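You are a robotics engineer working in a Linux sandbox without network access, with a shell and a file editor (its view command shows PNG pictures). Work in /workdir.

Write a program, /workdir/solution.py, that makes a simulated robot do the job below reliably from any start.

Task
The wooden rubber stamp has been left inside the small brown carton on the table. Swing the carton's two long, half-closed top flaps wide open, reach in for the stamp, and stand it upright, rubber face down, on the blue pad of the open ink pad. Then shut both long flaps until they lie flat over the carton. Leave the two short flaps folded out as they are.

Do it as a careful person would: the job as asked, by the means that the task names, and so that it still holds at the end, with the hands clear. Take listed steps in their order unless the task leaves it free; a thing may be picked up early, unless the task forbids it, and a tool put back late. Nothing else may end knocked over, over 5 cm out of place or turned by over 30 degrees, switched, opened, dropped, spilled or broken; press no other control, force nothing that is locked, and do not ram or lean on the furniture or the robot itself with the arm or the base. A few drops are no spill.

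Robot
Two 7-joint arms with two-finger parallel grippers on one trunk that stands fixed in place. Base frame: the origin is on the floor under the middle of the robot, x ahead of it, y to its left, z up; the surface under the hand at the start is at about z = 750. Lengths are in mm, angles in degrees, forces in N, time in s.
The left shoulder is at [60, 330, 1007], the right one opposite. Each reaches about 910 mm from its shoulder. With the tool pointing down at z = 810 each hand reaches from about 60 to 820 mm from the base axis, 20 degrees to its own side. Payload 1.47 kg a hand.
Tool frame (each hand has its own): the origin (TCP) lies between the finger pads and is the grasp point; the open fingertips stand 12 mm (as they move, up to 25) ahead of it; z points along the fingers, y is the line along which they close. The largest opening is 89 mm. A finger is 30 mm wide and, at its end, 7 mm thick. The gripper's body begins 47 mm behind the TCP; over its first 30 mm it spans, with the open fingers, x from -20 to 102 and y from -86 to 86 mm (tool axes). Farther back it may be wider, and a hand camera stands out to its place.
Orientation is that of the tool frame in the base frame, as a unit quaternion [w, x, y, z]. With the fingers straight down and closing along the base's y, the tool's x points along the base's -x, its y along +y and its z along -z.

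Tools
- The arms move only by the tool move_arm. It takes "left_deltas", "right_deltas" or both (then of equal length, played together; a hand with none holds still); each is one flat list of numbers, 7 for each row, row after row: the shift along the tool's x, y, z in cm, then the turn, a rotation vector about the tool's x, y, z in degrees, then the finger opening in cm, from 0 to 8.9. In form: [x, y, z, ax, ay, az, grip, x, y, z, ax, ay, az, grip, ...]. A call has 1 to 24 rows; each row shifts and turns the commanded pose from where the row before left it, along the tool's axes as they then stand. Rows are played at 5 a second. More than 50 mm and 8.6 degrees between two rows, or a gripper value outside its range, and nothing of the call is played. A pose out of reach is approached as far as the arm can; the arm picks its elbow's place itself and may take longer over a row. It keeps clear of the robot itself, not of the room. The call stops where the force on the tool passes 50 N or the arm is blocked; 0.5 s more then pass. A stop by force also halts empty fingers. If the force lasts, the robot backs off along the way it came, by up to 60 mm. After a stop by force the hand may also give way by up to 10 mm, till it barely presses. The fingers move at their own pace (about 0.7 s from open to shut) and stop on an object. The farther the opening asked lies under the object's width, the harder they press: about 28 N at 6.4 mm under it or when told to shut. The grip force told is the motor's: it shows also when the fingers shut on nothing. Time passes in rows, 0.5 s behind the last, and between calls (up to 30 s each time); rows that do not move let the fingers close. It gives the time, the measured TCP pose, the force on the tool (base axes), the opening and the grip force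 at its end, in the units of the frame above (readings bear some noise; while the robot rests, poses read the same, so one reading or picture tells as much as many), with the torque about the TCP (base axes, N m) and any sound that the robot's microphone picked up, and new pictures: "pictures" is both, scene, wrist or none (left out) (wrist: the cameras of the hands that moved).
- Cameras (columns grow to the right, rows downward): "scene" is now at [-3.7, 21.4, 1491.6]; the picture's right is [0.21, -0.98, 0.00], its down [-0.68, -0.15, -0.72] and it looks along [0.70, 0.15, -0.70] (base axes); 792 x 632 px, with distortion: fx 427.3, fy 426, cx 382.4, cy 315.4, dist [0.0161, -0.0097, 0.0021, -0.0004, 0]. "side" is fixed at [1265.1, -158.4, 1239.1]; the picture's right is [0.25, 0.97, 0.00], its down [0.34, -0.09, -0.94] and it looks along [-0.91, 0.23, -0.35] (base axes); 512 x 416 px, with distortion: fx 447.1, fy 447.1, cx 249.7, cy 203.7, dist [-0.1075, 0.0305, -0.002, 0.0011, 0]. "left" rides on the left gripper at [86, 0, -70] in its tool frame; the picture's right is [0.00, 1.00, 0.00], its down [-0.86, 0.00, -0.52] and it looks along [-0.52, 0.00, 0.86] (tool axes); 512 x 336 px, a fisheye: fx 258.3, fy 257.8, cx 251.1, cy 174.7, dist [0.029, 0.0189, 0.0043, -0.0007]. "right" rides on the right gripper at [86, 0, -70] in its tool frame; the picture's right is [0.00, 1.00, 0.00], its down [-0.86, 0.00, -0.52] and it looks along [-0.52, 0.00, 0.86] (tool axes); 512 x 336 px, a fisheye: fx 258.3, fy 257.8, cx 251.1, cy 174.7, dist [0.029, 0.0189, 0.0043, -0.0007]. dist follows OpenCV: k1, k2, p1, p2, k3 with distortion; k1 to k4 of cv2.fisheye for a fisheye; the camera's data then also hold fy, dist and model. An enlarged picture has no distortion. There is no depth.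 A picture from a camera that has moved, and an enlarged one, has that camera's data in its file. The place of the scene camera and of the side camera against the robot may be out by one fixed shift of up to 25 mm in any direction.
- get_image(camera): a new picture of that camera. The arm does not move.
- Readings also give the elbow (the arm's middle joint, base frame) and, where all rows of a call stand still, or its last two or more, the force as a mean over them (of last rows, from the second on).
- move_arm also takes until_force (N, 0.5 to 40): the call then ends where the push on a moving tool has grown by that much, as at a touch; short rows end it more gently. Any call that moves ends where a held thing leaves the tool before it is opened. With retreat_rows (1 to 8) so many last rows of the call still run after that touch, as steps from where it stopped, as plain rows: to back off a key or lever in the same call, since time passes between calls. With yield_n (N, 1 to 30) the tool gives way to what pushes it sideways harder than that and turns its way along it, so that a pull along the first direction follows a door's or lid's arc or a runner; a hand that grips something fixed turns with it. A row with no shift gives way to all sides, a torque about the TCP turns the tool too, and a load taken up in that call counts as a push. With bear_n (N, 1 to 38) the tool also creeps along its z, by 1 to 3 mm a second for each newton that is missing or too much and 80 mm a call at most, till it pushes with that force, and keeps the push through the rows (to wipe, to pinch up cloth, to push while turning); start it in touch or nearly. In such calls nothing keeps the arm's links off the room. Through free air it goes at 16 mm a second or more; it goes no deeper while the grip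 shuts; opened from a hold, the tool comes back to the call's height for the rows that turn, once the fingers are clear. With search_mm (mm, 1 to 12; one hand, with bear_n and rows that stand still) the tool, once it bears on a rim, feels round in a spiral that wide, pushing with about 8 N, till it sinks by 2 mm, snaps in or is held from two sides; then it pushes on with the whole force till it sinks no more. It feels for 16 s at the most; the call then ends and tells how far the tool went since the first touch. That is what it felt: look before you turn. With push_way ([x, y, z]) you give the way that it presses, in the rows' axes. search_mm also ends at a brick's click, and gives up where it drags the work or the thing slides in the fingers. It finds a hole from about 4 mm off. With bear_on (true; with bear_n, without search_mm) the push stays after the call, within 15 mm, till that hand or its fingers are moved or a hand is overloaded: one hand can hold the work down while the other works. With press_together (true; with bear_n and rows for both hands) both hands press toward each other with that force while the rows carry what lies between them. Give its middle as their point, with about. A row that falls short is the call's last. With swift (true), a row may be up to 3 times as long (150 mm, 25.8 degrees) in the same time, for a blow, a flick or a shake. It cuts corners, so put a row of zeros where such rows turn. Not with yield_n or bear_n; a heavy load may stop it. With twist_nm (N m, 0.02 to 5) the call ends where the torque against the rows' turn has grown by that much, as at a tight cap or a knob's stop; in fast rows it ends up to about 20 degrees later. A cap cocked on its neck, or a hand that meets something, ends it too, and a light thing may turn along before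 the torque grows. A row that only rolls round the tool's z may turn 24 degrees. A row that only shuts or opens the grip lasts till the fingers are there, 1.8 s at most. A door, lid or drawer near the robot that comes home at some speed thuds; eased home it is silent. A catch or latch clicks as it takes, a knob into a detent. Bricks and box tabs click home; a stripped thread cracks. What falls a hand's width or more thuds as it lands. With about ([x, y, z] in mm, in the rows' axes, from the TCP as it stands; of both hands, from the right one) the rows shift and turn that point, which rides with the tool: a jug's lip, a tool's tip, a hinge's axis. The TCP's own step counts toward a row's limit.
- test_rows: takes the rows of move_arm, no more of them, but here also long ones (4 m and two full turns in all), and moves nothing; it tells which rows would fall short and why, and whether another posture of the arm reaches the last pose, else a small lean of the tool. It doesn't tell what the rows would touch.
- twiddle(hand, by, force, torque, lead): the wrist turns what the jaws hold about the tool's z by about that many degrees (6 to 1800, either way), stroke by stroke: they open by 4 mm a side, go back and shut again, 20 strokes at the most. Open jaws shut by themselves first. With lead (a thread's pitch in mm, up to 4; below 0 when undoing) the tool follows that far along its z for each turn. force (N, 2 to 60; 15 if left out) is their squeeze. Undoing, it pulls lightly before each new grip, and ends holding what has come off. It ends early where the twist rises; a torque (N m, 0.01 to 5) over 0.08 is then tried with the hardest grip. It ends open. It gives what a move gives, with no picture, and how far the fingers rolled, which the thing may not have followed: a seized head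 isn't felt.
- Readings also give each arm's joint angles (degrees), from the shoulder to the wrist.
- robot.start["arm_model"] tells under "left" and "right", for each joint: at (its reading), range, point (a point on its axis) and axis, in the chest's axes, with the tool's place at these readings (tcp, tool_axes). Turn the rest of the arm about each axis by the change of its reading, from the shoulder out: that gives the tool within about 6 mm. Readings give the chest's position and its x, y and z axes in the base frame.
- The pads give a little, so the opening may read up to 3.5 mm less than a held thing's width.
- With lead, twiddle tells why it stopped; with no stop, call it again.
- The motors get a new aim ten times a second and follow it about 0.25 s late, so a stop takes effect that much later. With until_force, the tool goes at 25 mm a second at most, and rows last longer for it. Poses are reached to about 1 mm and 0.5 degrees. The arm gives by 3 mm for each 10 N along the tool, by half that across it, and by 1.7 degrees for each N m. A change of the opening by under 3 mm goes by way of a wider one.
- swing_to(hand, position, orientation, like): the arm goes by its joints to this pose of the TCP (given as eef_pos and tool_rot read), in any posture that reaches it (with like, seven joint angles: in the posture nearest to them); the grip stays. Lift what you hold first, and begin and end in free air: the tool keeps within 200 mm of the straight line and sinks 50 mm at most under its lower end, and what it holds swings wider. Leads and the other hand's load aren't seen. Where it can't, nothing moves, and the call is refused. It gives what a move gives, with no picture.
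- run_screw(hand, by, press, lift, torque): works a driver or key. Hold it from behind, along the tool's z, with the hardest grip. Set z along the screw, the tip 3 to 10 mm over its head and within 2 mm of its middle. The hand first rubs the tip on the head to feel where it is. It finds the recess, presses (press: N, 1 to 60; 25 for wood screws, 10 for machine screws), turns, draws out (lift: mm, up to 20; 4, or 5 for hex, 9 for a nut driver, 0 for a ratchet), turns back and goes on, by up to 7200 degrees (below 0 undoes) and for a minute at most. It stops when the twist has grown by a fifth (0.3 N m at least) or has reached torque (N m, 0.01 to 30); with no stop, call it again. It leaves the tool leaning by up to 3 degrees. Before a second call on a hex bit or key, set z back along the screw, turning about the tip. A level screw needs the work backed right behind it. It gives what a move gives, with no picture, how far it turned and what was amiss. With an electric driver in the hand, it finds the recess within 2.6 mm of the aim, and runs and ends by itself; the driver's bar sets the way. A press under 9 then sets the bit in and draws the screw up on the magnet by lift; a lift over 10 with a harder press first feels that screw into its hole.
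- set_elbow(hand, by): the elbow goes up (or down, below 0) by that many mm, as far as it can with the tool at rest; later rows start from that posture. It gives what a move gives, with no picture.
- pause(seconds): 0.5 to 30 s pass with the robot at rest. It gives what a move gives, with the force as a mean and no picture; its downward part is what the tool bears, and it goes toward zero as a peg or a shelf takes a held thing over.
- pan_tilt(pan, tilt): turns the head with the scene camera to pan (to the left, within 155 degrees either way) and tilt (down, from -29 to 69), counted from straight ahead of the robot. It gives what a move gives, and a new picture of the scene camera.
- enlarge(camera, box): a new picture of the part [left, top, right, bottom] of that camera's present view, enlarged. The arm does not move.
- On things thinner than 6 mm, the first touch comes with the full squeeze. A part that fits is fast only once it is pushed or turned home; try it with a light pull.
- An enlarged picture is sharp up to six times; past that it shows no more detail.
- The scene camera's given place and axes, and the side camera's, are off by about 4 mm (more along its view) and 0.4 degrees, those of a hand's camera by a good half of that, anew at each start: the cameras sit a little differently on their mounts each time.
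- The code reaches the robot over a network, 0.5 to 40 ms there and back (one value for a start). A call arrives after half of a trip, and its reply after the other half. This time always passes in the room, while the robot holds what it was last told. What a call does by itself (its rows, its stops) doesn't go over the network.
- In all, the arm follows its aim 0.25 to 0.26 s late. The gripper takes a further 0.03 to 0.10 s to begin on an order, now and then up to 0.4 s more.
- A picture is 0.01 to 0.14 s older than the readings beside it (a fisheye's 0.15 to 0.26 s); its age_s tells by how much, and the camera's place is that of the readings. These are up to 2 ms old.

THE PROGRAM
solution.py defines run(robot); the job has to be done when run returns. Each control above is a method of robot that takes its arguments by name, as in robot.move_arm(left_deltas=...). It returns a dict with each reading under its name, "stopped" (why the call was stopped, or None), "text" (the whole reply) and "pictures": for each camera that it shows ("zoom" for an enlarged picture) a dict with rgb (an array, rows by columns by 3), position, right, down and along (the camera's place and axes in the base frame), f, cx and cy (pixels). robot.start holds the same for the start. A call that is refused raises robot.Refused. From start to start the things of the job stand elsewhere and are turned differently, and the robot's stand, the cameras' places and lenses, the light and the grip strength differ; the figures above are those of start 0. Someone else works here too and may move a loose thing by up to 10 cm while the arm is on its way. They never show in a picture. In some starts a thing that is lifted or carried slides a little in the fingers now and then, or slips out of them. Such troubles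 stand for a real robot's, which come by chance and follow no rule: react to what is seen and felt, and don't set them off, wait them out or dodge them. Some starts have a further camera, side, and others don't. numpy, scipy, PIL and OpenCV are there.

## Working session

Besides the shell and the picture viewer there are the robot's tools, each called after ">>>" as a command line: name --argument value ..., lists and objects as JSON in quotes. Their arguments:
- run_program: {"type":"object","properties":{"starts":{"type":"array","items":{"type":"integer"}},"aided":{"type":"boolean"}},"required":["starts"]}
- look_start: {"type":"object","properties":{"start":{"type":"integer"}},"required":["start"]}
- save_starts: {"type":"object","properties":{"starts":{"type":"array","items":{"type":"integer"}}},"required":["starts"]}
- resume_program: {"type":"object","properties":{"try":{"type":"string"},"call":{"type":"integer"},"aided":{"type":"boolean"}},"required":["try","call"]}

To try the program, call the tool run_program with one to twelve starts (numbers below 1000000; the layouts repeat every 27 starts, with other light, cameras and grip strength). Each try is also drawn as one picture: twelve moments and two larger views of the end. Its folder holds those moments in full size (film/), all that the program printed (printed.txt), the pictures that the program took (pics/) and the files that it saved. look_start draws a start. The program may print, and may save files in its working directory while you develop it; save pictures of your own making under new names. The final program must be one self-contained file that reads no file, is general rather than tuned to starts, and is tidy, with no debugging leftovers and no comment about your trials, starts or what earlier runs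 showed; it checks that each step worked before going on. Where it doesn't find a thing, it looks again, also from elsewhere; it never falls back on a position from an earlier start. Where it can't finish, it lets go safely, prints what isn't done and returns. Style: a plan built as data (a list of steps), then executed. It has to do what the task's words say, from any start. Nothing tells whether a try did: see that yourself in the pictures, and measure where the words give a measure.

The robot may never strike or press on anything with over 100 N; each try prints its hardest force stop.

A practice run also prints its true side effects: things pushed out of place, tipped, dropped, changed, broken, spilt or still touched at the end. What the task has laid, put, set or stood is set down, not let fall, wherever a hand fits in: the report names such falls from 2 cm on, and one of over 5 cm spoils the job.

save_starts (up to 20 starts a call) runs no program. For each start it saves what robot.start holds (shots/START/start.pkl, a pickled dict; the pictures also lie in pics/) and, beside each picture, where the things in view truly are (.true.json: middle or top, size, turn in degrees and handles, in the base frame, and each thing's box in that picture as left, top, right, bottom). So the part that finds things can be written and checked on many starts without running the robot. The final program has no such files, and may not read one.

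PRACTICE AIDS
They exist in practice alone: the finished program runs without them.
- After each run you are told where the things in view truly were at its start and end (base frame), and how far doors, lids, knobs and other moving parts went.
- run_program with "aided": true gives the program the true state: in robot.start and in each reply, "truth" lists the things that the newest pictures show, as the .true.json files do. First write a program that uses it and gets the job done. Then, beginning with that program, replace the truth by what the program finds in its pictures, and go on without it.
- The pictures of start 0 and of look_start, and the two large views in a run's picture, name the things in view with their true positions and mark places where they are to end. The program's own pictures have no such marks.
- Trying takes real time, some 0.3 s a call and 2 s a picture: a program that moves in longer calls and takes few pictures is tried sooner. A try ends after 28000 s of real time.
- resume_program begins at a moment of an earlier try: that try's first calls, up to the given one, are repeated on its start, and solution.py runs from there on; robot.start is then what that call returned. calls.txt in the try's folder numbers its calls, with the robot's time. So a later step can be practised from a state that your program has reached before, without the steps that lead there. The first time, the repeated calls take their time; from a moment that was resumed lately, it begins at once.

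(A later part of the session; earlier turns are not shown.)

```bash
cd /workdir; cat dev/src/1_shapes.py dev/src/2_vision.py
```

```text
"""Open the carton, stand its rubber stamp on the ink pad, and shut the carton again.

Lengths are in mm and angles in degrees. A pose is a 4 x 4 matrix in the base frame. A box is
the 4 x 4 matrix that maps the cube [-1, 1]^3 onto it. The plan is the list PLAN at the end.
"""
from contextlib import suppress
from dataclasses import dataclass, replace
from functools import cached_property, partial
from itertools import chain, dropwhile, product
from typing import Callable

import cv2
import numpy as np
from scipy import ndimage
from scipy.spatial.transform import Rotation


class Snag(Exception):
    """An attempt went wrong in a way that a fresh look and another attempt may mend."""


# ---------------------------------------------------------------------------------------------
# Geometry

UP = np.array([0.0, 0.0, 1.0])
CORNERS = np.array(list(product((-1.0, 1.0), repeat=3)))
NO_BOXES = np.zeros((0, 4, 4))


def spin(axis, angle):
    """The poses that are turned by the given angles about a coordinate axis."""
    angle = np.radians(np.asarray(angle, float))
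    i, j = {"x": (1, 2), "y": (2, 0), "z": (0, 1)}[axis]
    poses = np.tile(np.eye(4), angle.shape + (1, 1))
    poses[..., i, i] = poses[..., j, j] = np.cos(angle)
    poses[..., j, i] = np.sin(angle)
    poses[..., i, j] = -np.sin(angle)
    return poses


def shift(x, y, z):
    """The poses that are shifted by the given lengths."""
    offset = np.stack(np.broadcast_arrays(x, y, z), -1)
    poses = np.tile(np.eye(4), offset.shape[:-1] + (1, 1))
    poses[..., :3, 3] = offset
    return poses


def place_of(poses):
    return poses[..., :3, 3]


def moved(poses, offset):
    """The poses shifted along the base axes."""
    return shift(*np.moveaxis(np.asarray(offset, float), -1, 0)) @ poses


def carry(poses, points):
    """The points (n, 3), given in each of the poses' own axes, in the base frame."""
    return points @ np.swapaxes(poses[..., :3, :3], -1, -2) + poses[..., None, :3, 3]


def within(frame, points, half):
    """Which points lie over the rectangle with these half sizes in the frame's x and y."""
    return (np.abs(carry(np.linalg.inv(frame), points)[..., :2]) < half).all(-1)


def unit(vectors):
    return vectors / np.maximum(np.linalg.norm(vectors, axis=-1, keepdims=True), 1e-9)


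def heading_of(vectors):
    return np.degrees(np.arctan2(vectors[..., 1], vectors[..., 0]))


def wrap(angle, period=360.0):
    return (angle + period / 2) % period - period / 2


def difference(a, b):
    """The shift (base axes) and the turn (a's axes) that lead from pose a to pose b."""
    turn = Rotation.from_matrix(a[:3, :3].T @ b[:3, :3]).as_rotvec(degrees=True)
    return place_of(b) - place_of(a), turn


def differ(a, b, length, angle):
    offset, turn = difference(a, b)
    return np.linalg.norm(offset) > length or np.linalg.norm(turn) > angle


def subdivide(path, stride, twist):
    """The poses along a path, after its first, no more than stride and twist apart."""
    poses = []
    for a, b in zip(path, path[1:]):
        offset, turn = difference(a, b)
        count = max(1, int(np.ceil(max(np.linalg.norm(offset) / stride,
                                       np.linalg.norm(turn) / twist))))
        for share in np.arange(1, count + 1) / count:
            pose = moved(a, offset * share)
            pose[:3, :3] = a[:3, :3] @ Rotation.from_rotvec(turn * share, degrees=True).as_matrix()
            poses.append(pose)
    return np.array(poses)


def box(xs, ys, zs):
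    """The box with these limits along the three axes."""
    limits = np.array([xs, ys, zs], float)
    return shift(*limits.mean(1)) @ np.diag([*np.ptp(limits, axis=1) / 2, 1.0])


def separation(a, b):
    """How far apart two equally long lists of boxes are at least; negative where they overlap."""
    edges_a, edges_b = np.swapaxes(a[:, :3, :3], 1, 2), np.swapaxes(b[:, :3, :3], 1, 2)
    crossed = np.cross(unit(edges_a)[:, :, None], unit(edges_b)[:, None]).reshape(-1, 9, 3)
    crossed = np.where(np.linalg.norm(crossed, axis=-1, keepdims=True) < 1e-3, UP, crossed)
    axes = unit(np.concatenate([edges_a, edges_b, crossed], 1))
    between = np.abs(axes @ (place_of(a) - place_of(b))[..., None])[..., 0]
    spans = np.abs(axes @ a[:, :3, :3]).sum(-1) + np.abs(axes @ b[:, :3, :3]).sum(-1)
    return (between - spans).max(1)


# ---------------------------------------------------------------------------------------------
# The shapes of the things and of the hand

TABLE = 750.0
LEFT, RIGHT = 1, -1
HANDS = {LEFT: "left", RIGHT: "right"}

CARTON_LENGTH, CARTON_WIDTH, CARTON_HEIGHT, CARD = 250.0, 180.0, 130.0, 4.0
FLAP_DEPTH, SHORT_FLAP_DEPTH, FLAP_LIMIT = 88.0, 80.0, 170.0
CARTON_HALF = np.array([CARTON_LENGTH, CARTON_WIDTH]) / 2
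RIM = TABLE + CARTON_HEIGHT
LONG_FLAP = box((-CARTON_LENGTH / 2, CARTON_LENGTH / 2), (-FLAP_DEPTH, 0), (0, CARD))
FLAP_INDEX = {LEFT: -2, RIGHT: -1}
SLAB_INDICES = [3, 6, -2, -1]

# The stamp's own axes: the origin in the middle of the rubber face, x along it, z up the handle.
STAMP_BLOCK = box((-31, 31), (-14.5, 14.5), (3, 19))
STAMP_FACE = box((-28, 28), (-12.5, 12.5), (0, 3))
KNOB_HEIGHT, KNOB_RADIUS = 56.0, 16.0
STAMP_BOXES = np.array([STAMP_BLOCK, STAMP_FACE, box((-14, 14), (-14, 14), (19, 71))])
POSTURES = {
    "upright": np.eye(4),
    "on its side": shift(0, 0, 14.4) @ spin("x", 88.3),
    "on its end": shift(0, 0, 35.8) @ spin("y", 112),
}

# The ink pad's own axes: the origin in the middle of the blue top, x along it.
PAD_HALF = np.array([50.0, 31.0])
PAD_TOP = TABLE + 14.0
PAD_CASE = box((-55, 55), (-36, 36), (TABLE - PAD_TOP, 0))


def knob_of(stamp):
    return place_of(stamp @ shift(0, 0, KNOB_HEIGHT))


def middle_of(stamp):
    return place_of(stamp @ shift(0, 0, 30))


def hinge_frame(side):
    """A long flap's hinge in the carton's axes, with x along it and y pointing outward."""
    return spin("z", 90 - 90 * side) @ shift(0, CARTON_WIDTH / 2, CARTON_HEIGHT)


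def carton_body():
    """The floor, the walls and the folded-out short flaps in the carton's axes."""
    u, v = CARTON_LENGTH / 2, CARTON_WIDTH / 2
    long_wall = box((-u, u), (v - CARD, v), (0, CARTON_HEIGHT))
    short_wall = box((u - CARD, u), (-v, v), (0, CARTON_HEIGHT - 5))
    short_flap = (shift(u, 0, CARTON_HEIGHT - 5) @ spin("y", FLAP_LIMIT)
                  @ box((-SHORT_FLAP_DEPTH, 0), (CARD - v, v - CARD), (0, CARD)))
    half = np.array([long_wall, short_wall, short_flap])
    return np.array([box((-u, u), (-v, v), (0, CARD)), *half, *spin("z", 180) @ half])


CARTON_BODY = carton_body()


def carton_frames(values):
    """The axes of body, left flap and right flap, for rows of x, y, yaw and the flaps' angles."""
    x, y, yaw, left, right = np.moveaxis(np.asarray(values, float), -1, 0)
    frame = shift(x, y, TABLE) @ spin("z", yaw)
    return frame, *(frame @ hinge_frame(side) @ spin("x", -angle)
                    for side, angle in ((LEFT, left), (RIGHT, right)))


def carton_boxes(values):
    frame, *flaps = carton_frames(values)
    return np.concatenate([frame[..., None, :, :] @ CARTON_BODY, np.stack(flaps, -3) @ LONG_FLAP], -3)


@dataclass(frozen=True)
class Carton:
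    """Where the carton stands, and how far its long flaps are open (0 is shut)."""
    x: float
    y: float
    yaw: float
    left: float
    right: float

    @property
    def values(self):
        return np.array([self.x, self.y, self.yaw, self.left, self.right])

    @property
    def frame(self):
        return shift(self.x, self.y, TABLE) @ spin("z", self.yaw)

    @property
    def boxes(self):
        return carton_boxes(self.values)

    @property
    def grounds(self):
        """The floor and the open flaps, as rectangles (frame, half sizes) that can bear a thing."""
        grounds = [(self.frame @ shift(0, 0, CARD), CARTON_HALF)]
        for slab in self.boxes[SLAB_INDICES]:
            half = np.linalg.norm(slab[:3, :3], axis=0)
            underside = slab @ np.diag([*1 / half, 1]) @ spin("x", 180) @ shift(0, 0, half[2])
            if underside[2, 2] > 0.9:
                grounds.append((underside, half[:2]))
        return grounds

    def angle(self, side):
        return getattr(self, HANDS[side])

    def with_angle(self, side, angle):
        return replace(self, **{HANDS[side]: angle})

    def flap_frame(self, side, angle):
        """Axes in which the flap lies along -y from its hinge, with z out of its outer face."""
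        return self.frame @ hinge_frame(side) @ spin("x", -angle)


WIDEST = 89.0
FINGER_BOXES = 4


def hand_boxes(opening):
    """The hand in the tool's axes: pads and fingers first, then linkage, body, camera, wrist."""
    def at_opening(values):
        return np.interp(opening, (0, 35, 55, WIDEST), values)

    inner, tip = opening / 2, at_opening((25, 25, 22.5, 12))
    knuckle_y, knuckle_z = at_opening((52, 68, 76, 87)), at_opening((-38, -47, -54, -68))
    halves = [box((-16, 16), (inner, inner + 7), (tip - 41, tip)),
              box((-11, 11), (inner + 6, inner + 14), (tip - 41, tip - 10)),
              box((-14, 14), (inner, (inner + 16 + knuckle_y) / 2), (-60, tip - 42)),
              box((-8, 8), (inner, knuckle_y), (-95, (tip - 46 + knuckle_z) / 2))]
    return np.array([*(spin("z", turn) @ half for half in halves for turn in (0, 180)),
                     box((-23, 30), (-53, 53), (-85, -47)),
                     box((-39, 39), (-53, 53), (-160, -85)),
                     box((-57, -33), (-14, 14), (-121, -82)),
                     box((30, 85), (-7, 7), (-130, -88)),
                     box((72, 111), (-15, 15), (-101, -66)),
                     box((-48, 48), (-48, 48), (-295, -160))])


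def tool_turn(heading, tilt):
    """The tool leaning from straight down toward a heading; above 0 the camera is on top."""
    return spin("z", heading) @ spin("y", -np.asarray(tilt, float)) @ spin("x", 180)


# ---------------------------------------------------------------------------------------------
# Vision: colours tell roughly where a thing is, and its edges tell exactly

# Each colour's hue, how far it may stray from that, and its least strength.
COLOURS = {"cloth": (5, 27, 0.22), "brown": (-60, 28, 0.22), "blue": (122, 38, 0.28)}
WORK_AREA = ((250.0, 1000.0), (-700.0, 700.0))


def edge_strokes(boxes, spacing):
    """Short strokes along the edges of boxes; each two rows are the ends of one stroke."""
    strokes = []
    for shape, axis in product(boxes, range(3)):
        count = int(2 * np.linalg.norm(shape[:3, axis]) / spacing)
        ends = [(2 * (k + end) / count - 1, a, b)
                for a, b, k, end in product((-1, 1), (-1, 1), range(count), (0.45, 0.55))]
        strokes.append(carry(shape, np.roll(np.reshape(ends, (-1, 3)), axis, 1)))
    return np.concatenate(strokes)


def in_sight(eye, points, boxes):
    """Which points (..., n, 3) are not hidden from the eye by the boxes (..., m, 4, 4)."""
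    into = np.linalg.inv(boxes).astype(np.float32)
    rays = np.swapaxes(points - eye, -1, -2).astype(np.float32)
    pace = 1 / (into[..., :3, :3] @ rays[..., None, :, :] + 1e-7)
    middle = -(into @ np.float32([*eye, 1]))[..., :3, None] * pace
    enter, leave = (middle - np.abs(pace)).max(-2), (middle + np.abs(pace)).min(-2)
    inside = leave.clip(0, 1) - enter.clip(0, 1)
    return inside.max(-2, initial=0) * np.linalg.norm(rays, axis=-2) < 1.0


def lattice(xs, ys, step):
    """The points of a grid in the plane z = 0, as an array of columns, rows and coordinates."""
    x, y = np.meshgrid(np.arange(xs[0], xs[1] + 1e-6, step), np.arange(ys[0], ys[1] + 1e-6, step),
                       indexing="ij")
    return np.stack([x, y, np.zeros_like(x)], -1)


def square_round(middle, reach):
    return np.add.outer(middle, (-reach, reach))


def climb(score, values, steps):
    """Tries all steps up and down from the values, and goes on while the score rises."""
    moves = np.array(list(product(*[(0, -step, step) if step else (0,) for step in steps])))
    for _ in range(8):
        best = score(values + moves).argmax()
        if best == 0:
            break
        values = values + moves[best]
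    return values


def peaks(scores, count, spacing):
    """The indices of the highest local maxima of a map."""
    tops = np.argwhere((scores == ndimage.maximum_filter(scores, 2 * spacing + 1)) & (scores > 0))
    return [tuple(top) for top in tops[np.argsort(-scores[tuple(tops.T)])[:count]]]


class View:
    """A picture with its camera, and with the boxes that stand in the foreground."""

    def __init__(self, picture, foreground):
        self.picture, self.foreground, self.edge_maps = picture, foreground, {}
        self.size = np.array(picture["rgb"].shape[1::-1])
        self.pose = shift(*picture["position"])
        self.pose[:3, :3] = np.column_stack([picture[axis] for axis in ("right", "down", "along")])
        self.eye = place_of(self.pose)

    def past(self, boxes):
        """The same view with more boxes in the foreground."""
        return View(self.picture, np.concatenate([self.foreground, boxes]))

    def project(self, points):
        """The pixels of points; far outside the picture for those that the lens can't show."""
        x, y, z = np.moveaxis((points - self.eye) @ self.pose[:3, :3], -1, 0)
        lens = self.picture
        aside = np.sqrt(x * x + y * y) + 1e-9
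        if lens.get("model") == "fisheye":
            angle = np.arctan2(aside, z)
            bent = angle * np.polyval([*lens["dist"][::-1], 1], angle ** 2) / aside
            a, b, shown = x * bent, y * bent, angle < 1.4
        else:
            a, b, shown = x / z.clip(1e-3), y / z.clip(1e-3), aside < 1.8 * z
            if "dist" in lens:
                k1, k2, p1, p2, k3 = lens["dist"]
                square = (a * a + b * b).clip(0, 4)
                bent = np.polyval([k3, k2, k1, 1], square) + 2 * (p1 * b + p2 * a)
                a, b = a * bent + p2 * square, b * bent + p1 * square
        pixels = np.stack([lens["f"] * a + lens["cx"],
                           lens.get("fy", lens["f"]) * b + lens["cy"]], -1)
        return np.where(shown[..., None], pixels, -1e4)

    def scale_at(self, point):
        """The pixels for each mm of a thing at that point."""
        return self.picture["f"] / np.linalg.norm(point - self.eye)

    @staticmethod
    def sample(image, pixels):
        """The image's values at the pixels, and zero outside it."""
        flat = pixels.reshape(-1, 2).astype(np.float32)
        block = np.resize(flat, (len(flat) // 1000 + 1, 1000, 2))
        values = cv2.remap(image, block, None, cv2.INTER_LINEAR)
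        return values.reshape(-1, *image.shape[2:])[:len(flat)].reshape(
            pixels.shape[:-1] + image.shape[2:])

    @cached_property
    def unhidden(self):
        """A mask of the picture without its border and its foreground."""
        mask = np.zeros(self.size[::-1], np.float32)
        mask[3:-3, 3:-3] = 1
        skin = np.array(list(product(np.linspace(-1, 1, 7), repeat=3)))
        for part in self.foreground:
< truncated lines 378-428 >
...line can be laid over pictures for any values of its free quantities."""

    def boxes(self, values):
        raise NotImplementedError

    def strokes(self, values, eye):
        raise NotImplementedError

    def visible(self, view, values, screens):
        """Which strokes neither the thing itself nor the screens hide."""
        points = self.strokes(values, view.eye)[..., ::2, :]
        boxes = self.boxes(values)
        screens = np.broadcast_to(screens, boxes.shape[:-3] + screens.shape)
        return in_sight(view.eye, points, np.concatenate([boxes, screens], -3))

    def evidence(self, views, values, blur, screens=NO_BOXES, visible=None):
        """The summed support of all strokes that can be seen, and their number."""
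        total = count = 0.0
        for k, view in enumerate(views):
            support, seen = view.support(self.strokes(values, view.eye), blur)
            seen = seen * (visible[k] if visible else self.visible(view, values, screens))
            total, count = total + (support * seen).sum(-1), count + seen.sum(-1)
        return total, count

    def quality(self, views, values, blur, screens=NO_BOXES):
        total, count = self.evidence(views, values, blur, screens)
        return total / (count + 5)

    def refine(self, views, values, steps, blurs, screens=NO_BOXES, leeway=np.inf):
        """Fits the values to ever finer edges; the steps are those for a blur of 1 mm.

        A value that strays from zero by its leeway costs as much as one stroke can earn.
        """
        for blur in blurs:
            visible = [self.visible(view, values, screens) for view in views]

            def score(trials):
                total, count = self.evidence(views, trials, blur, visible=visible)
                return total - 0.15 * count - ((trials / leeway) ** 2).sum(-1)

            for share in (1.0, 0.4):
                values = climb(score, values, np.array(steps) * blur * share)
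        return values


class CartonModel(Model):
    """The values are those of a Carton."""
    BODY, FLAP = edge_strokes(CARTON_BODY, 16), edge_strokes([LONG_FLAP], 12)

    def boxes(self, values):
        return carton_boxes(values)

    def strokes(self, values, eye):
        frame, *flaps = carton_frames(values)
        return np.concatenate([carry(frame, self.BODY), *(carry(f, self.FLAP) for f in flaps)], -2)


def scan_flap(views, carton, flap):
    """The angle at which a flap's rim lies on edges, and neither cloth nor hollow shows in it."""
    angles = np.arange(0, FLAP_LIMIT + 1)
    frames = carton.flap_frame(flap, angles)
    strokes = CartonModel.FLAP.reshape(-1, 2, 3)
    rim = strokes[(strokes[:, 0, 1] < -8) & (np.abs(strokes[:, 0, 2]) < 1)].reshape(-1, 3)
    face = carry(frames, lattice((-100, 100), (-78, -18), 20).reshape(-1, 3) + CARD * UP)
    screens = np.delete(carton.boxes, FLAP_INDEX[flap], 0)
    scores = np.zeros(len(angles))
    for view in views:
        support, seen = view.support(carry(frames, np.array([[rim], [rim + CARD * UP]])), 1.1)
        seen = seen[0] * in_sight(view.eye, carry(frames, rim[::2] + CARD / 2 * UP), screens)
        outside = ((view.eye - place_of(frames)) * frames[:, :3, 2]).sum(-1, keepdims=True) > 0
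        amiss = view.shows("cloth", face) + outside * view.shows("dark", face)
        scores += (((support.max(0) - 0.35) * seen).sum(-1)
                   - (amiss * in_sight(view.eye, face, screens)).sum(-1) / 2)
    return float(angles[scores.argmax()])


def spot_carton(views, carton, reach):
    """Roughly where, within reach of its last place, a carton with such flaps is."""
    def cardness(points):
        card, cloth = (sum(view.shows(colour, points) for view in views) for colour in ("brown", "cloth"))
        return (card - cloth) / np.maximum(card + cloth, 1)

    step, levels = 10.0, TABLE + np.array([10.0, 65.0, 125.0])
    ground = lattice(*square_round((carton.x, carton.y), reach + 250), step)
    maps = [cardness(ground + level * UP).astype(np.float32) for level in levels]
    patch = lattice((-250, 250), (-250, 250), step)
    flaps_out = [FLAP_DEPTH * max(0, -np.cos(np.radians(carton.angle(side)))) for side in HANDS]
    found = []
    for yaw in np.arange(-45, 46, 7.5) + carton.yaw:
        u, v, _ = np.moveaxis(carry(spin("z", -yaw), patch), -1, 0)
        along, across = np.abs(u) < CARTON_LENGTH / 2, np.abs(v) < CARTON_WIDTH / 2
        top = (across & (np.abs(u) < CARTON_LENGTH / 2 + SHORT_FLAP_DEPTH)
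               | along & (v < CARTON_WIDTH / 2 + flaps_out[0]) & (-v < CARTON_WIDTH / 2 + flaps_out[1]))
        scores = 0
        for shape, level in zip((along & across, along & across, top), maps):
            rim = ndimage.binary_dilation(shape, iterations=4) & ~shape
            template = (shape / shape.sum() - 0.5 * rim / rim.sum()).astype(np.float32)
            scores = scores + cv2.matchTemplate(level, template, cv2.TM_CCORR) / len(levels)
        cell = np.unravel_index(scores.argmax(), scores.shape)
        x, y = np.array(cell) * step - reach + (carton.x, carton.y)
        found.append((scores.max(), replace(carton, x=x, y=y, yaw=yaw)))
    score, carton = max(found, key=lambda entry: entry[0])
    return carton if score > 0.5 else None


def fit_carton(views, carton, flaps):
    """The carton's exact place and the angles of the given flaps, or None if it isn't seen."""
    model = CartonModel()
    carton = spot_carton(views, carton, 130)
    if carton is None:
        return None
    for blurs in ((8, 4, 2), (2, 1.2)):
        carton = Carton(*model.refine(views, carton.values, (1, 1, 0.4, 0, 0), blurs))
        for flap in flaps:
            carton = carton.with_angle(flap, scan_flap(views, carton, flap))
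    return carton if model.quality(views, carton.values, 1.5) > 0.2 else None


class PadModel(Model):
    """The values are a shift and a turn on the table, from a pose."""
    STROKES = np.concatenate([edge_strokes([box(*np.outer(PAD_HALF, (-1, 1)), (0, 0))], 6),
                              edge_strokes([PAD_CASE], 8)])
    AREA = lattice((-68, 68), (-50, 50), 4).reshape(-1, 3)
    BEYOND = (np.abs(AREA[:, :2]) - PAD_HALF).max(1)

    def __init__(self, pad):
        self.pad = pad

    def pose(self, values):
        x, y, yaw = np.moveaxis(values, -1, 0)
        return self.pad @ shift(x, y, 0) @ spin("z", yaw)

    def boxes(self, values):
        return self.pose(values)[..., None, :, :] @ PAD_CASE

    def strokes(self, values, eye):
        return carry(self.pose(values), self.STROKES)

    def likeness(self, view, values):
        """How much a place looks like a blue rectangle of the pad's size with a dark rim."""
        pixels = view.project(carry(self.pose(values), self.AREA))
        seen, blue, dark = (view.sample(mask, pixels)
                            for mask in (view.unhidden, view.masks["blue"], view.masks["dark"]))

        def share(mask, zone):
            return mask[..., zone].sum(-1) / (seen[..., zone].sum(-1) + 0.1 * zone.sum())

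        return (share(blue, self.BEYOND < -2) - 2 * share(blue, self.BEYOND > 6)
                + 0.3 * share(dark * (1 - blue), np.abs(self.BEYOND - 3) < 2.5))


def spot_blobs(view, colour, area, level, size):
    """The middles of the most distinct patches of a colour and a size, at a level over an area."""
    step = 4.0
    ground = lattice(*area, step) + level * UP
    mask = view.shows(colour, ground).astype(np.float32)
    blobs = (ndimage.gaussian_filter(mask, 0.25 * size / step, mode="constant")
             - ndimage.gaussian_filter(mask, 0.7 * size / step, mode="constant"))
    return [ground[cell] for cell in peaks(blobs, 5, 8) if blobs[cell] > 0.1]


def spot_pad(views, area):
    """Roughly the pose of the ink pad in the area, or None if nothing there looks like it."""
    found = []
    for view in views:
        for middle in spot_blobs(view, "blue", area, PAD_TOP, 72):
            model = PadModel(shift(*middle))
            score = partial(model.likeness, view)
            trials = np.array([(0.0, 0.0, yaw) for yaw in range(0, 180, 30)])
            for values in trials[np.argsort(-score(trials))[:2]]:
                for steps in ((8, 8, 12), (3, 3, 4)):
                    values = climb(score, values, steps)
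                found.append((score(values), model.pose(values)))
    likeness, pad = max(found, key=lambda entry: entry[0], default=(0, None))
    return pad if likeness > 0.6 else None


def fit_pad(view, pad):
    """The exact pose of the ink pad where it is thought to be, or None if it isn't seen there."""
    model, leeway = PadModel(pad), np.array([6.0, 6.0, 8.0])
    values = climb(lambda trials: model.likeness(view, trials) - ((trials / leeway) ** 2).sum(-1) / 50,
                   np.zeros(3), (2, 2, 3))
    values = model.refine([view], values, (1, 1, 1.5), (1.5, 0.8), leeway=leeway)
    return model.pose(values) if model.likeness(view, values) > 0.65 else None


class StampModel(Model):
    """The values are a shift of the knob and turns about it, in the given axes, from a pose."""
    STROKES = edge_strokes([STAMP_BLOCK], 5)
    RING = np.radians(np.arange(0, 360, 10).repeat(2) + np.tile((-1, 1), 36))

    def __init__(self, stamp, axes=np.eye(4)):
        self.axes = moved(axes, knob_of(stamp) - place_of(axes))
        self.local = np.linalg.inv(self.axes) @ stamp

    def pose(self, values):
        x, y, z, roll, pitch, yaw = np.moveaxis(values, -1, 0)
        return (self.axes @ shift(x, y, z) @ spin("x", roll) @ spin("y", pitch) @ spin("z", yaw)
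                @ self.local)

    @classmethod
    def ring(cls, knobs, eye):
        """Strokes round the outline that knobs at these places show to the eye."""
        ray = unit(knobs - eye)
        first = unit(np.cross(ray, (0.3, 0.9, 0.3)))
        spokes = (first[..., None, :] * np.cos(cls.RING)[:, None]
                  + np.cross(ray, first)[..., None, :] * np.sin(cls.RING)[:, None])
        return knobs[..., None, :] + KNOB_RADIUS * spokes

    def boxes(self, values):
        knob = box((-12, 12), (-12, 12), (KNOB_HEIGHT - 12, KNOB_HEIGHT + 12))
        return self.pose(values)[..., None, :, :] @ np.array([STAMP_BLOCK, knob])

    def strokes(self, values, eye):
        pose = self.pose(values)
        return np.concatenate([carry(pose, self.STROKES), self.ring(knob_of(pose), eye)], -2)


def find_stamp(view, near, reach, grounds, screens):
    """The pose of a stamp that rests within reach of a point, or None if none is seen.

    The grounds are the rectangles (frame, half sizes) on which it may rest.
    """
    turns = np.zeros((36, 6))
    turns[:, 5] = np.arange(0, 360, 10)
    found = []
    for (frame, half), posture in product(grounds, POSTURES.values()):
        middle = carry(np.linalg.inv(frame), near[None])[0, :2]
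        area = np.clip(square_round(middle, reach).T, -half, half).T
        places = carry(frame, lattice(*area, 2.5) + knob_of(posture)[2] * UP)
        possible = in_sight(view.eye, places, screens) & (np.ptp(area, axis=1) > 0).all()
        possible &= view.shows("brown", places) > 0.5
        for cover, size in grounds:
            if 0 < cover[2, 3] - frame[2, 3] < 30:
                possible &= ~within(cover, places, size)
        if not possible.any():
            continue
        support, seen = view.support(StampModel.ring(places, view.eye), 1.2)
        roundness = (support * seen).mean(-1) * possible
        for cell in peaks(roundness, 4, 4):
            stamp = frame @ posture
            model = StampModel(moved(stamp, places[cell] - knob_of(stamp)), frame)
            values = turns[model.quality([view], turns, 1.8, screens).argmax()]
            values = model.refine([view], values, (1, 1, 0, 0, 0, 2), (1.5,), screens)
            found.append((model.quality([view], values, 1.0, screens), model, values))
    fits = []
    for _, model, values in sorted(found, key=lambda entry: -entry[0])[:4]:
        values = model.refine([view], values, (1, 1, 0, 0, 0, 2), (1.0, 0.6), screens)
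        fits.append((model.quality([view], values, 0.7, screens), model.pose(values)))
    quality, stamp = max(fits, key=lambda entry: entry[0], default=(0, None))
    return stamp if quality > 0.3 else None


def fit_held_stamp(views, stamp, tool):
    """The stamp's pose between the fingers, where it may have slid and turned, or None."""
    model = StampModel(stamp, tool)
    values = model.refine(views, np.zeros(6), (1, 0.5, 1, 1.5, 1.5, 1.5), (2.5, 1.4, 0.7),
                          leeway=np.array([4, 5, 4, 2, 7, 5]))
    centred = values * (1, 0, 1, 1, 1, 1)
    return model.pose(centred) if model.quality(views, values, 0.7) > 0.25 else None


class HeightMap:
    """How high the other things on the table are at most; all is high until it has been seen."""
    STEP = 10.0
    LEVELS = TABLE + np.arange(0, 230, 10)
    GROUND = lattice(*WORK_AREA, STEP)

    def __init__(self):
        self.tops = np.full(self.GROUND.shape[:2], self.LEVELS[-1])
        self.bare = np.zeros(self.tops.shape, bool)

    def carve(self, views, carton, pad):
        """Counts as free all space through which the cloth shows in one of the views."""
        space = self.GROUND[:, :, None] + self.LEVELS[:, None] * UP
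        free = np.max([view.shows("cloth", space) for view in views], 0) > 0.5
        free[..., -1] = True
        tops = self.LEVELS[free.argmax(-1)]
        self.bare = free[..., 0]
        table = np.zeros(tops.shape, np.uint8)
        cells = np.argwhere(ndimage.binary_opening(self.bare, iterations=2))[:, ::-1]
        cv2.fillConvexPoly(table, cv2.convexHull(cells.astype(np.int32)), 1)
        modelled = (within(carton.frame, self.GROUND, CARTON_HALF + (120, 50))
                    | within(pad, self.GROUND, PAD_HALF + (30, 100)) & (tops < TABLE + 120))
        tall = (table > 0) & ~modelled & (tops > TABLE + 45)
        self.tops = ndimage.grey_dilation(ndimage.grey_opening(np.where(tall, tops, TABLE), 3), 3)

    def at(self, points):
        cells = ((points[..., :2] - self.GROUND[0, 0, :2]) / self.STEP).round().astype(int)
        cells = cells.clip(0, np.array(self.tops.shape) - 1)
        return self.tops[cells[..., 0], cells[..., 1]]

    def free_spot(self, carton, pad):
        """A bare place near the pad with room all round it, or None."""
        def distance_from(cells):
            return ndimage.distance_transform_edt(~cells) * self.STEP

        tall = (self.tops > TABLE) | within(carton.frame, self.GROUND, CARTON_HALF + FLAP_DEPTH)
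        taken = ~self.bare | within(pad, self.GROUND, PAD_HALF + (20, 90))
        cost = (np.linalg.norm(self.GROUND[..., :2] - pad[:2, 3], axis=-1) / 4
                + (140 - distance_from(tall)).clip(0) + np.abs(self.GROUND[..., 0] - 580) / 3)
        cost[(distance_from(taken) < 35) | (distance_from(tall) < 50)] = np.inf
        cell = np.unravel_index(cost.argmin(), cost.shape)
        return self.GROUND[cell][:2] if np.isfinite(cost[cell]) else None
```

```bash
cd /workdir; sed -n 108,170p dev/src/2_vision.py; cat dev/src/3_planning.py
```

```text
        """A mask of the picture without its border and its foreground."""
        mask = np.zeros(self.size[::-1], np.float32)
        mask[3:-3, 3:-3] = 1
        skin = np.array(list(product(np.linspace(-1, 1, 7), repeat=3)))
        for part in self.foreground:
            pixels = self.project(carry(part, skin))
            pixels = pixels[pixels[:, 0] > -1e4]
            holds_eye = np.abs(carry(np.linalg.inv(part), self.eye[None])).max() < 1.2
            if len(pixels) > 2 and not holds_eye:
                cv2.fillConvexPoly(mask, cv2.convexHull(pixels.round().astype(np.int32)), 0)
        return mask

    def shades(self, blur, floor):
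        """The brightness, redness and blueness of each pixel, as logarithms."""
        smooth = cv2.GaussianBlur(self.picture["rgb"].astype(np.float32), (0, 0), blur)
        red, green, blue = np.moveaxis(np.log(smooth + floor), -1, 0)
        return np.stack([(red + green + blue) / 3, red - green, blue - green], -1)

    @cached_property
    def masks(self):
        """For each colour a mask of the pixels that have it."""
        shades = self.shades(1.0, 4)
        hue, strength = heading_of(shades[..., 1:]), np.linalg.norm(shades[..., 1:], axis=-1)
        masks = {name: (np.abs(wrap(hue - middle)) < stray) & (strength > least)
                 for name, (middle, stray, least) in COLOURS.items()}
        masks["dark"] = shades[..., 0] < np.median(shades[..., 0][self.unhidden > 0]) - 0.55
        return {name: self.unhidden * mask for name, mask in masks.items()}

    def shows(self, colour, points):
        """For each point, 1 where the picture has that colour there and else 0."""
        return self.sample(self.masks[colour], self.project(points))

    def edges(self, blur):
        """For each pixel the squared slopes of the shades, in units of the picture's grain."""
        blur = round(2 ** (round(2 * np.log2(max(blur, 0.8))) / 2), 2)
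        if blur not in self.edge_maps:
            down, right = np.gradient(self.shades(blur, 12) * np.float32([1, 0.8, 0.8]), axis=(0, 1))
            tensor = np.stack([right * right, right * down, down * down], -1).sum(-2)
            grain = np.median((tensor[..., 0] + tensor[..., 2])[self.unhidden > 0])
            self.edge_maps[blur] = np.dstack([tensor / (6 * grain + 1e-9), self.unhidden])
        return self.edge_maps[blur]

    def support(self, strokes, blur):
        """For each stroke how well an edge runs along it (0 to 1), and whether it can be seen."""
        pixels = self.project(strokes)
        first, second = pixels[..., ::2, :], pixels[..., 1::2, :]
        u, v = np.moveaxis(unit(second - first), -1, 0)
        edges = self.edges(blur * self.scale_at(strokes.reshape(-1, 3).mean(0)))
        xx, xy, yy, seen = np.moveaxis(self.sample(edges, (first + second) / 2), -1, 0)
        along = (xx * u * u + 2 * xy * u * v + yy * v * v).clip(0)
        strength = (np.sqrt((xx + yy - along).clip(0)) - 1.5 * np.sqrt(along)).clip(0)
        return strength / (strength + 1), seen


class Model:
    """A thing whose outline can be laid over pictures for any values of its free quantities."""

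    def boxes(self, values):
        raise NotImplementedError

    def strokes(self, values, eye):
        raise NotImplementedError

# ---------------------------------------------------------------------------------------------
# Planning: where the hand has room, and how to push a flap and hold the stamp

SHOULDER = np.array([60.0, 330.0, 1007.0])
WRIST_BEHIND, WRIST_ASIDE, LONGEST_REACH, SHORTEST_REACH = 247.0, 76.0, 632.0, 215.0
AMPLE, GRAZE = 25.0, 9.0
GRASP_OPENING = 52.0
UPRIGHT = 100.0


@dataclass(frozen=True)
class Room:
    """What the hand must keep off: modelled boxes, and the heights of all else on the table."""
    boxes: np.ndarray
    heights: HeightMap

    def clearance(self, tools, parts):
        """The free space, up to AMPLE, round the parts (boxes in tool axes) at each tool pose."""
        placed = tools[:, None] @ parts
        corners = carry(placed, CORNERS)
        free = (corners[..., 2] - self.heights.at(corners)).min((1, 2)).clip(None, AMPLE)
        low, high = corners.min(2), corners.max(2)
        for obstacle in self.boxes:
            bounds = carry(obstacle, CORNERS)
            near = ((low < bounds.max(0) + AMPLE) & (high > bounds.min(0) - AMPLE)).all(-1)
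            pose, part = np.nonzero(near & (free > 0)[:, None])
            others = np.broadcast_to(obstacle, (len(pose), 4, 4))
            np.minimum.at(free, pose, separation(placed[pose, part], others))
        return free


def crowding(clearance, least=3.0):
    """The cost of having only so much free space."""
    return np.where(clearance < least, np.inf, ((18 - clearance).clip(0) / 8) ** 2)


def strain(side, tools):
    """The cost to an arm of taking these tool poses; infinite where they are out of reach."""
    along = tools[..., :3, 2]
    arm = place_of(tools) - WRIST_BEHIND * along - SHOULDER * (1, side, 1)
    ahead = (arm * along).sum(-1)
    aside = np.linalg.norm(arm - ahead[..., None] * along, axis=-1) - WRIST_ASIDE
    reach = np.hypot(ahead, aside)
    askew = wrap(heading_of(tools[..., :3, 0] + along) - heading_of(arm))
    across = (-side * tools[..., 1, 3] - 60).clip(0)
    cost = (((reach - 570).clip(0) / 30) ** 2 + ((330 - reach).clip(0) / 70) ** 2
            + (askew / 75) ** 2 + (across / 110) ** 2)
    return np.where((reach > LONGEST_REACH) | (reach < SHORTEST_REACH), np.inf, cost)


def camera_at(eye, target, heading=0.0):
    """The pose of a camera that looks at the target, with the heading at its picture's top."""
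    along = unit(np.asarray(target, float) - eye)
    right = unit(np.cross(along, spin("z", heading)[:3, 0]))
    camera = shift(*eye)
    camera[:3, :3] = np.column_stack([right, np.cross(along, right), along])
    return camera


def plan_look(side, mount, points, room, parts, tool, shunned):
    """A pose near the tool's, away from shunned eyes, whose camera shows the points, or None."""
    target = points.mean(0)
    stances = np.array(list(product(range(-150, 151, 30), (0, 12, 25, 40), (290, 350, 410))))
    heading, lean, distance = stances.T
    eyes = place_of(shift(*target) @ spin("z", heading) @ spin("y", -lean) @ shift(0, 0, distance))
    tools = np.array([camera_at(eye, target, h) for eye, h in zip(eyes, heading)]) @ np.linalg.inv(mount)
    hidden = np.array([1 - in_sight(eye, points, room.boxes).mean() for eye in eyes])
    turn = np.array([np.linalg.norm(difference(tool, other)[1]) for other in tools])
    cost = (strain(side, tools) + crowding(room.clearance(tools, parts), 18) + 12 * hidden
            + (lean / 30) ** 2 + (distance - 290) / 100 + (turn / 90) ** 2)
    for eye in shunned:
        cost += 8 * (np.linalg.norm(eyes - eye, axis=-1) < 90)
    return tools[cost.argmin()] if np.isfinite(cost.min()) else None


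@dataclass(frozen=True)
class Push:
    """A way to swing a flap with shut fingers: from hover, through entry, along the arc."""
    cost: float
    side: int
    hover: np.ndarray
    entry: np.ndarray
    arc: np.ndarray


def finger_points():
    """Points along the edges of the shut fingers, in the tool's axes."""
    edges = [(x, y, z) for x, y in product((-1, 1), repeat=2) for z in np.linspace(-1, 1, 30)]
    return carry(hand_boxes(0)[:FINGER_BOXES], np.array(edges)).reshape(-1, 3)


def touching(carton, flap, angle, turn, station, opening):
    """The tool pose, with the given turn, at which the fingers touch a flap near its free edge."""
    frame = carton.flap_frame(flap, angle)
    points = carry(turn, finger_points()) @ frame[:3, :3]
    overlap = np.interp(angle, (42, 90), (14.5, 20)) if opening else 24.0
    innermost = points[:, 1].max()
    depth = points[points[:, 1] > innermost - overlap, 2]
    local = (station * flap, overlap - FLAP_DEPTH - innermost,
             -depth.max() if opening else CARD - depth.min())
    return moved(turn, carry(frame, np.array([local]))[0])


def plan_push(carton, flap, goal, room, sides):
    """The best way for one of the hands to swing a flap, in a room without the long flaps.

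    These give way, so that a graze against them only adds to the cost.
    """
    start = carton.angle(flap)
    opening = goal > start
    if opening or start < UPRIGHT:
        stances = [(0, 35), (0, 25), (0, 15), (0, 45), (60 * flap, 55), (90 * flap, 55)]
        stations = (-10, -55)
    else:
        stances = [(-heading * flap, tilt) for tilt in (55, 62) for heading in (60, 45, 75, 90)]
        stations = (-15, -60, 30, 70)
    angles = np.linspace(start, goal, 2 + int(abs(goal - start) / 12))
    parts, pushes = hand_boxes(0), []
    other_flap = replace(room, boxes=carton.boxes[[FLAP_INDEX[-flap]]])
    for (rank, stance), (place, station) in product(enumerate(stances), enumerate(stations)):
        turn = tool_turn(carton.yaw + stance[0], stance[1])
        arc = np.array([touching(carton, flap, angle, turn, station, opening) for angle in angles])
        length, along = carton.frame[:3, 0], turn[:3, 2]
        across = unit(np.cross(length, along))
        outward = carton.flap_frame(flap, start)[:3, 2]
        if start < UPRIGHT and not opening:
            across = outward
        entry = moved(arc[0], 9 * across * np.sign(across @ outward) * (-1 if opening else 1))
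        hover = moved(entry, -70 * along)
        tools = np.concatenate([subdivide([hover, entry], 20, 90), arc[angles > 15]])
        flaps = carton.flap_frame(flap, angles) @ LONG_FLAP
        behind = (arc[:, None] @ parts[FINGER_BOXES:]).reshape(-1, 4, 4)
        off_flap = separation(behind, np.repeat(flaps, len(parts) - FINGER_BOXES, 0)).min()
        off_flaps = min(off_flap, other_flap.clearance(tools, parts).min())
        cost = (0.3 * rank + 0.3 * place + crowding(room.clearance(tools, parts).min())
                + crowding(off_flaps + GRAZE))
        pushes += [Push(cost + strain(side, tools).max() + (side != flap), side, hover, entry, arc)
                   for side in sides]
    best = min(pushes, key=lambda push: push.cost)
    if not np.isfinite(best.cost):
        raise Snag(f"no hand has room to swing the {HANDS[flap]} flap")
    return best


# The ways to hold the knob, in the stamp's axes: the fingers always close square to the handle.
HOLDS = np.array([tool_turn(heading, tilt) for heading in range(0, 360, 10)
                  for tilt in (-75, -60, -45, -30, -15, 0, 15, 30, 40, 50, 60, 70)])


def holds_on(stamp):
    """The tool poses of all holds on a resting stamp, raised where the pads would touch ground."""
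    tools = stamp @ shift(0, 0, KNOB_HEIGHT) @ HOLDS @ shift(0, 0, -6)
    ground = carry(stamp @ STAMP_BOXES[:2], CORNERS)[..., 2].min()
    pads = carry(tools[:, None] @ hand_boxes(2 * KNOB_RADIUS)[:2], CORNERS)
    lift = (ground + 3.5 - pads[..., 2].min((1, 2))).clip(0, 13)
    return moved(tools, lift[:, None] * UP)


def ways_out(tools):
    """For each tool pose two ways off a stamp, of three poses each: straight up, or back first."""
    back = -unit(tools[:, :3, 2] * (1, 1, 0))
    up = np.broadcast_to(UP, back.shape)
    offsets = np.array([[45 * up, 100 * up, 150 * up],
                        [50 * back + 15 * up, 105 * back + 18 * up, 110 * back + 90 * up]])
    return moved(tools[:, None, None], np.moveaxis(offsets, 2, 0))


def rate_holds(stamps, tools, room):
    """For tool poses at resting stamps: each hand's cost, and which way out suits each pose."""
    stamps = np.broadcast_to(stamps, tools.shape)
    tilt = np.degrees(np.arccos((-tools[:, 2, 2]).clip(-1, 1)))
    camera_below = (-tools[:, 2, 0]).clip(0)
    cost = ((tilt - 28) / 30) ** 2 + 3 * camera_below + (4 * tools[:, 2, 1]) ** 2
    ways = ways_out(tools)
    strains = {side: np.maximum(strain(side, tools)[:, None], strain(side, ways[:, :, -1]))
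               for side in HANDS}
    worth = np.flatnonzero((tilt < 75) & np.isfinite(np.minimum(*strains.values())).any(1))
    parts = hand_boxes(GRASP_OPENING)
    free = np.zeros((len(tools), 2))
    free[worth] = room.clearance(tools[worth], parts)[:, None]
    for way, step in product(range(2), range(3)):
        worth = np.flatnonzero(free[:, way] > 0)
        passing = ways[worth, way, step]
        carried = moved(stamps[worth], place_of(passing) - place_of(tools[worth]))
        free[worth, way] = np.min([free[worth, way], room.clearance(passing, parts),
                                   room.clearance(carried, STAMP_BOXES) + 6], 0)
    totals = {side: cost[:, None] + crowding(free) + strains[side] + (0, 1) for side in HANDS}
    return ({side: total.min(1) for side, total in totals.items()},
            {side: total.argmin(1) for side, total in totals.items()})


def hold_costs(stamp, room):
    """The cost of every hold on a resting stamp, with one row for each hand."""
    return np.array(list(rate_holds(stamp, holds_on(stamp), room)[0].values()))


def pad_stands(pad):
    """The stamp's possible poses on the pad, and the cost of each for being askew."""
    askew = np.array([0, 10, -10, 18, -18] * 2)
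    return pad @ spin("z", askew + np.repeat([0, 180], 5)), (askew / 10) ** 2


class Route:
    """The places to put the stamp next: on the pad, or on a free spot to take a new hold there."""
    REGRIP = 9.0

    def __init__(self, pad, spot, room):
        self.room, self.spot = room, spot
        self.stands, self.askew = pad_stands(pad)

    @cached_property
    def finishing(self):
        """The cost of each hold for standing the stamp on the pad."""
        return np.min([hold_costs(stand, self.room) + askew
                       for stand, askew in zip(self.stands, self.askew)], 0)

    @cached_property
    def rests(self):
        """The poses on the free spot, what each costs from there on, and its holds' costs."""
        turns = shift(*self.spot, TABLE) @ spin("z", np.arange(0, 360, 30))
        poses = np.concatenate([turns @ POSTURES[name] for name in ("upright", "on its side")])
        holds = np.array([hold_costs(pose, self.room) for pose in poses])
        onward = self.REGRIP + (holds + self.finishing).min((1, 2))
        twice = (holds[:, None] + holds[None]).min((2, 3)) + onward + self.REGRIP
        return poses, np.minimum(onward, twice.min(1)), holds

    def take(self, stamp):
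        """The hand, the tool pose and the way out with which to pick the stamp up."""
        tools = holds_on(stamp)
        costs, ways = rate_holds(stamp, tools, self.room)
        picking = np.array(list(costs.values()))
        total = picking + self.finishing
        if total.min() > picking.min() + self.REGRIP and self.spot is not None:
            _, onward, holds = self.rests
            total = np.minimum(total, picking + (holds + onward[:, None, None]).min(0))
        if not np.isfinite(total.min()):
            raise Snag("no hand has room to take the stamp to the pad")
        row, hold = np.unravel_index(total.argmin(), total.shape)
        side = list(HANDS)[row]
        return side, tools[hold], ways_out(tools[[hold]])[0, ways[side][hold]]

    def put(self, side, held):
        """The stamp's pose, the tool pose and the way in for a stamp held so in the tool's axes."""
        def best_of(stamps, onward):
            tools = stamps @ np.linalg.inv(held)
            costs, ways = rate_holds(stamps, tools, self.room)
            k = (costs[side] + onward).argmin()
            return costs[side][k] + onward[k], stamps[k], tools[k], ways_out(tools)[k, ways[side][k]]

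        options = [best_of(self.stands, self.askew)]
        if options[0][0] > self.REGRIP and self.spot is not None:
            options.append(best_of(*self.rests[:2]))
        cost, *best = min(options, key=lambda option: option[0])
        if not np.isfinite(cost):
            raise Snag("there is no room to put the stamp down as it is held")
        return best
```

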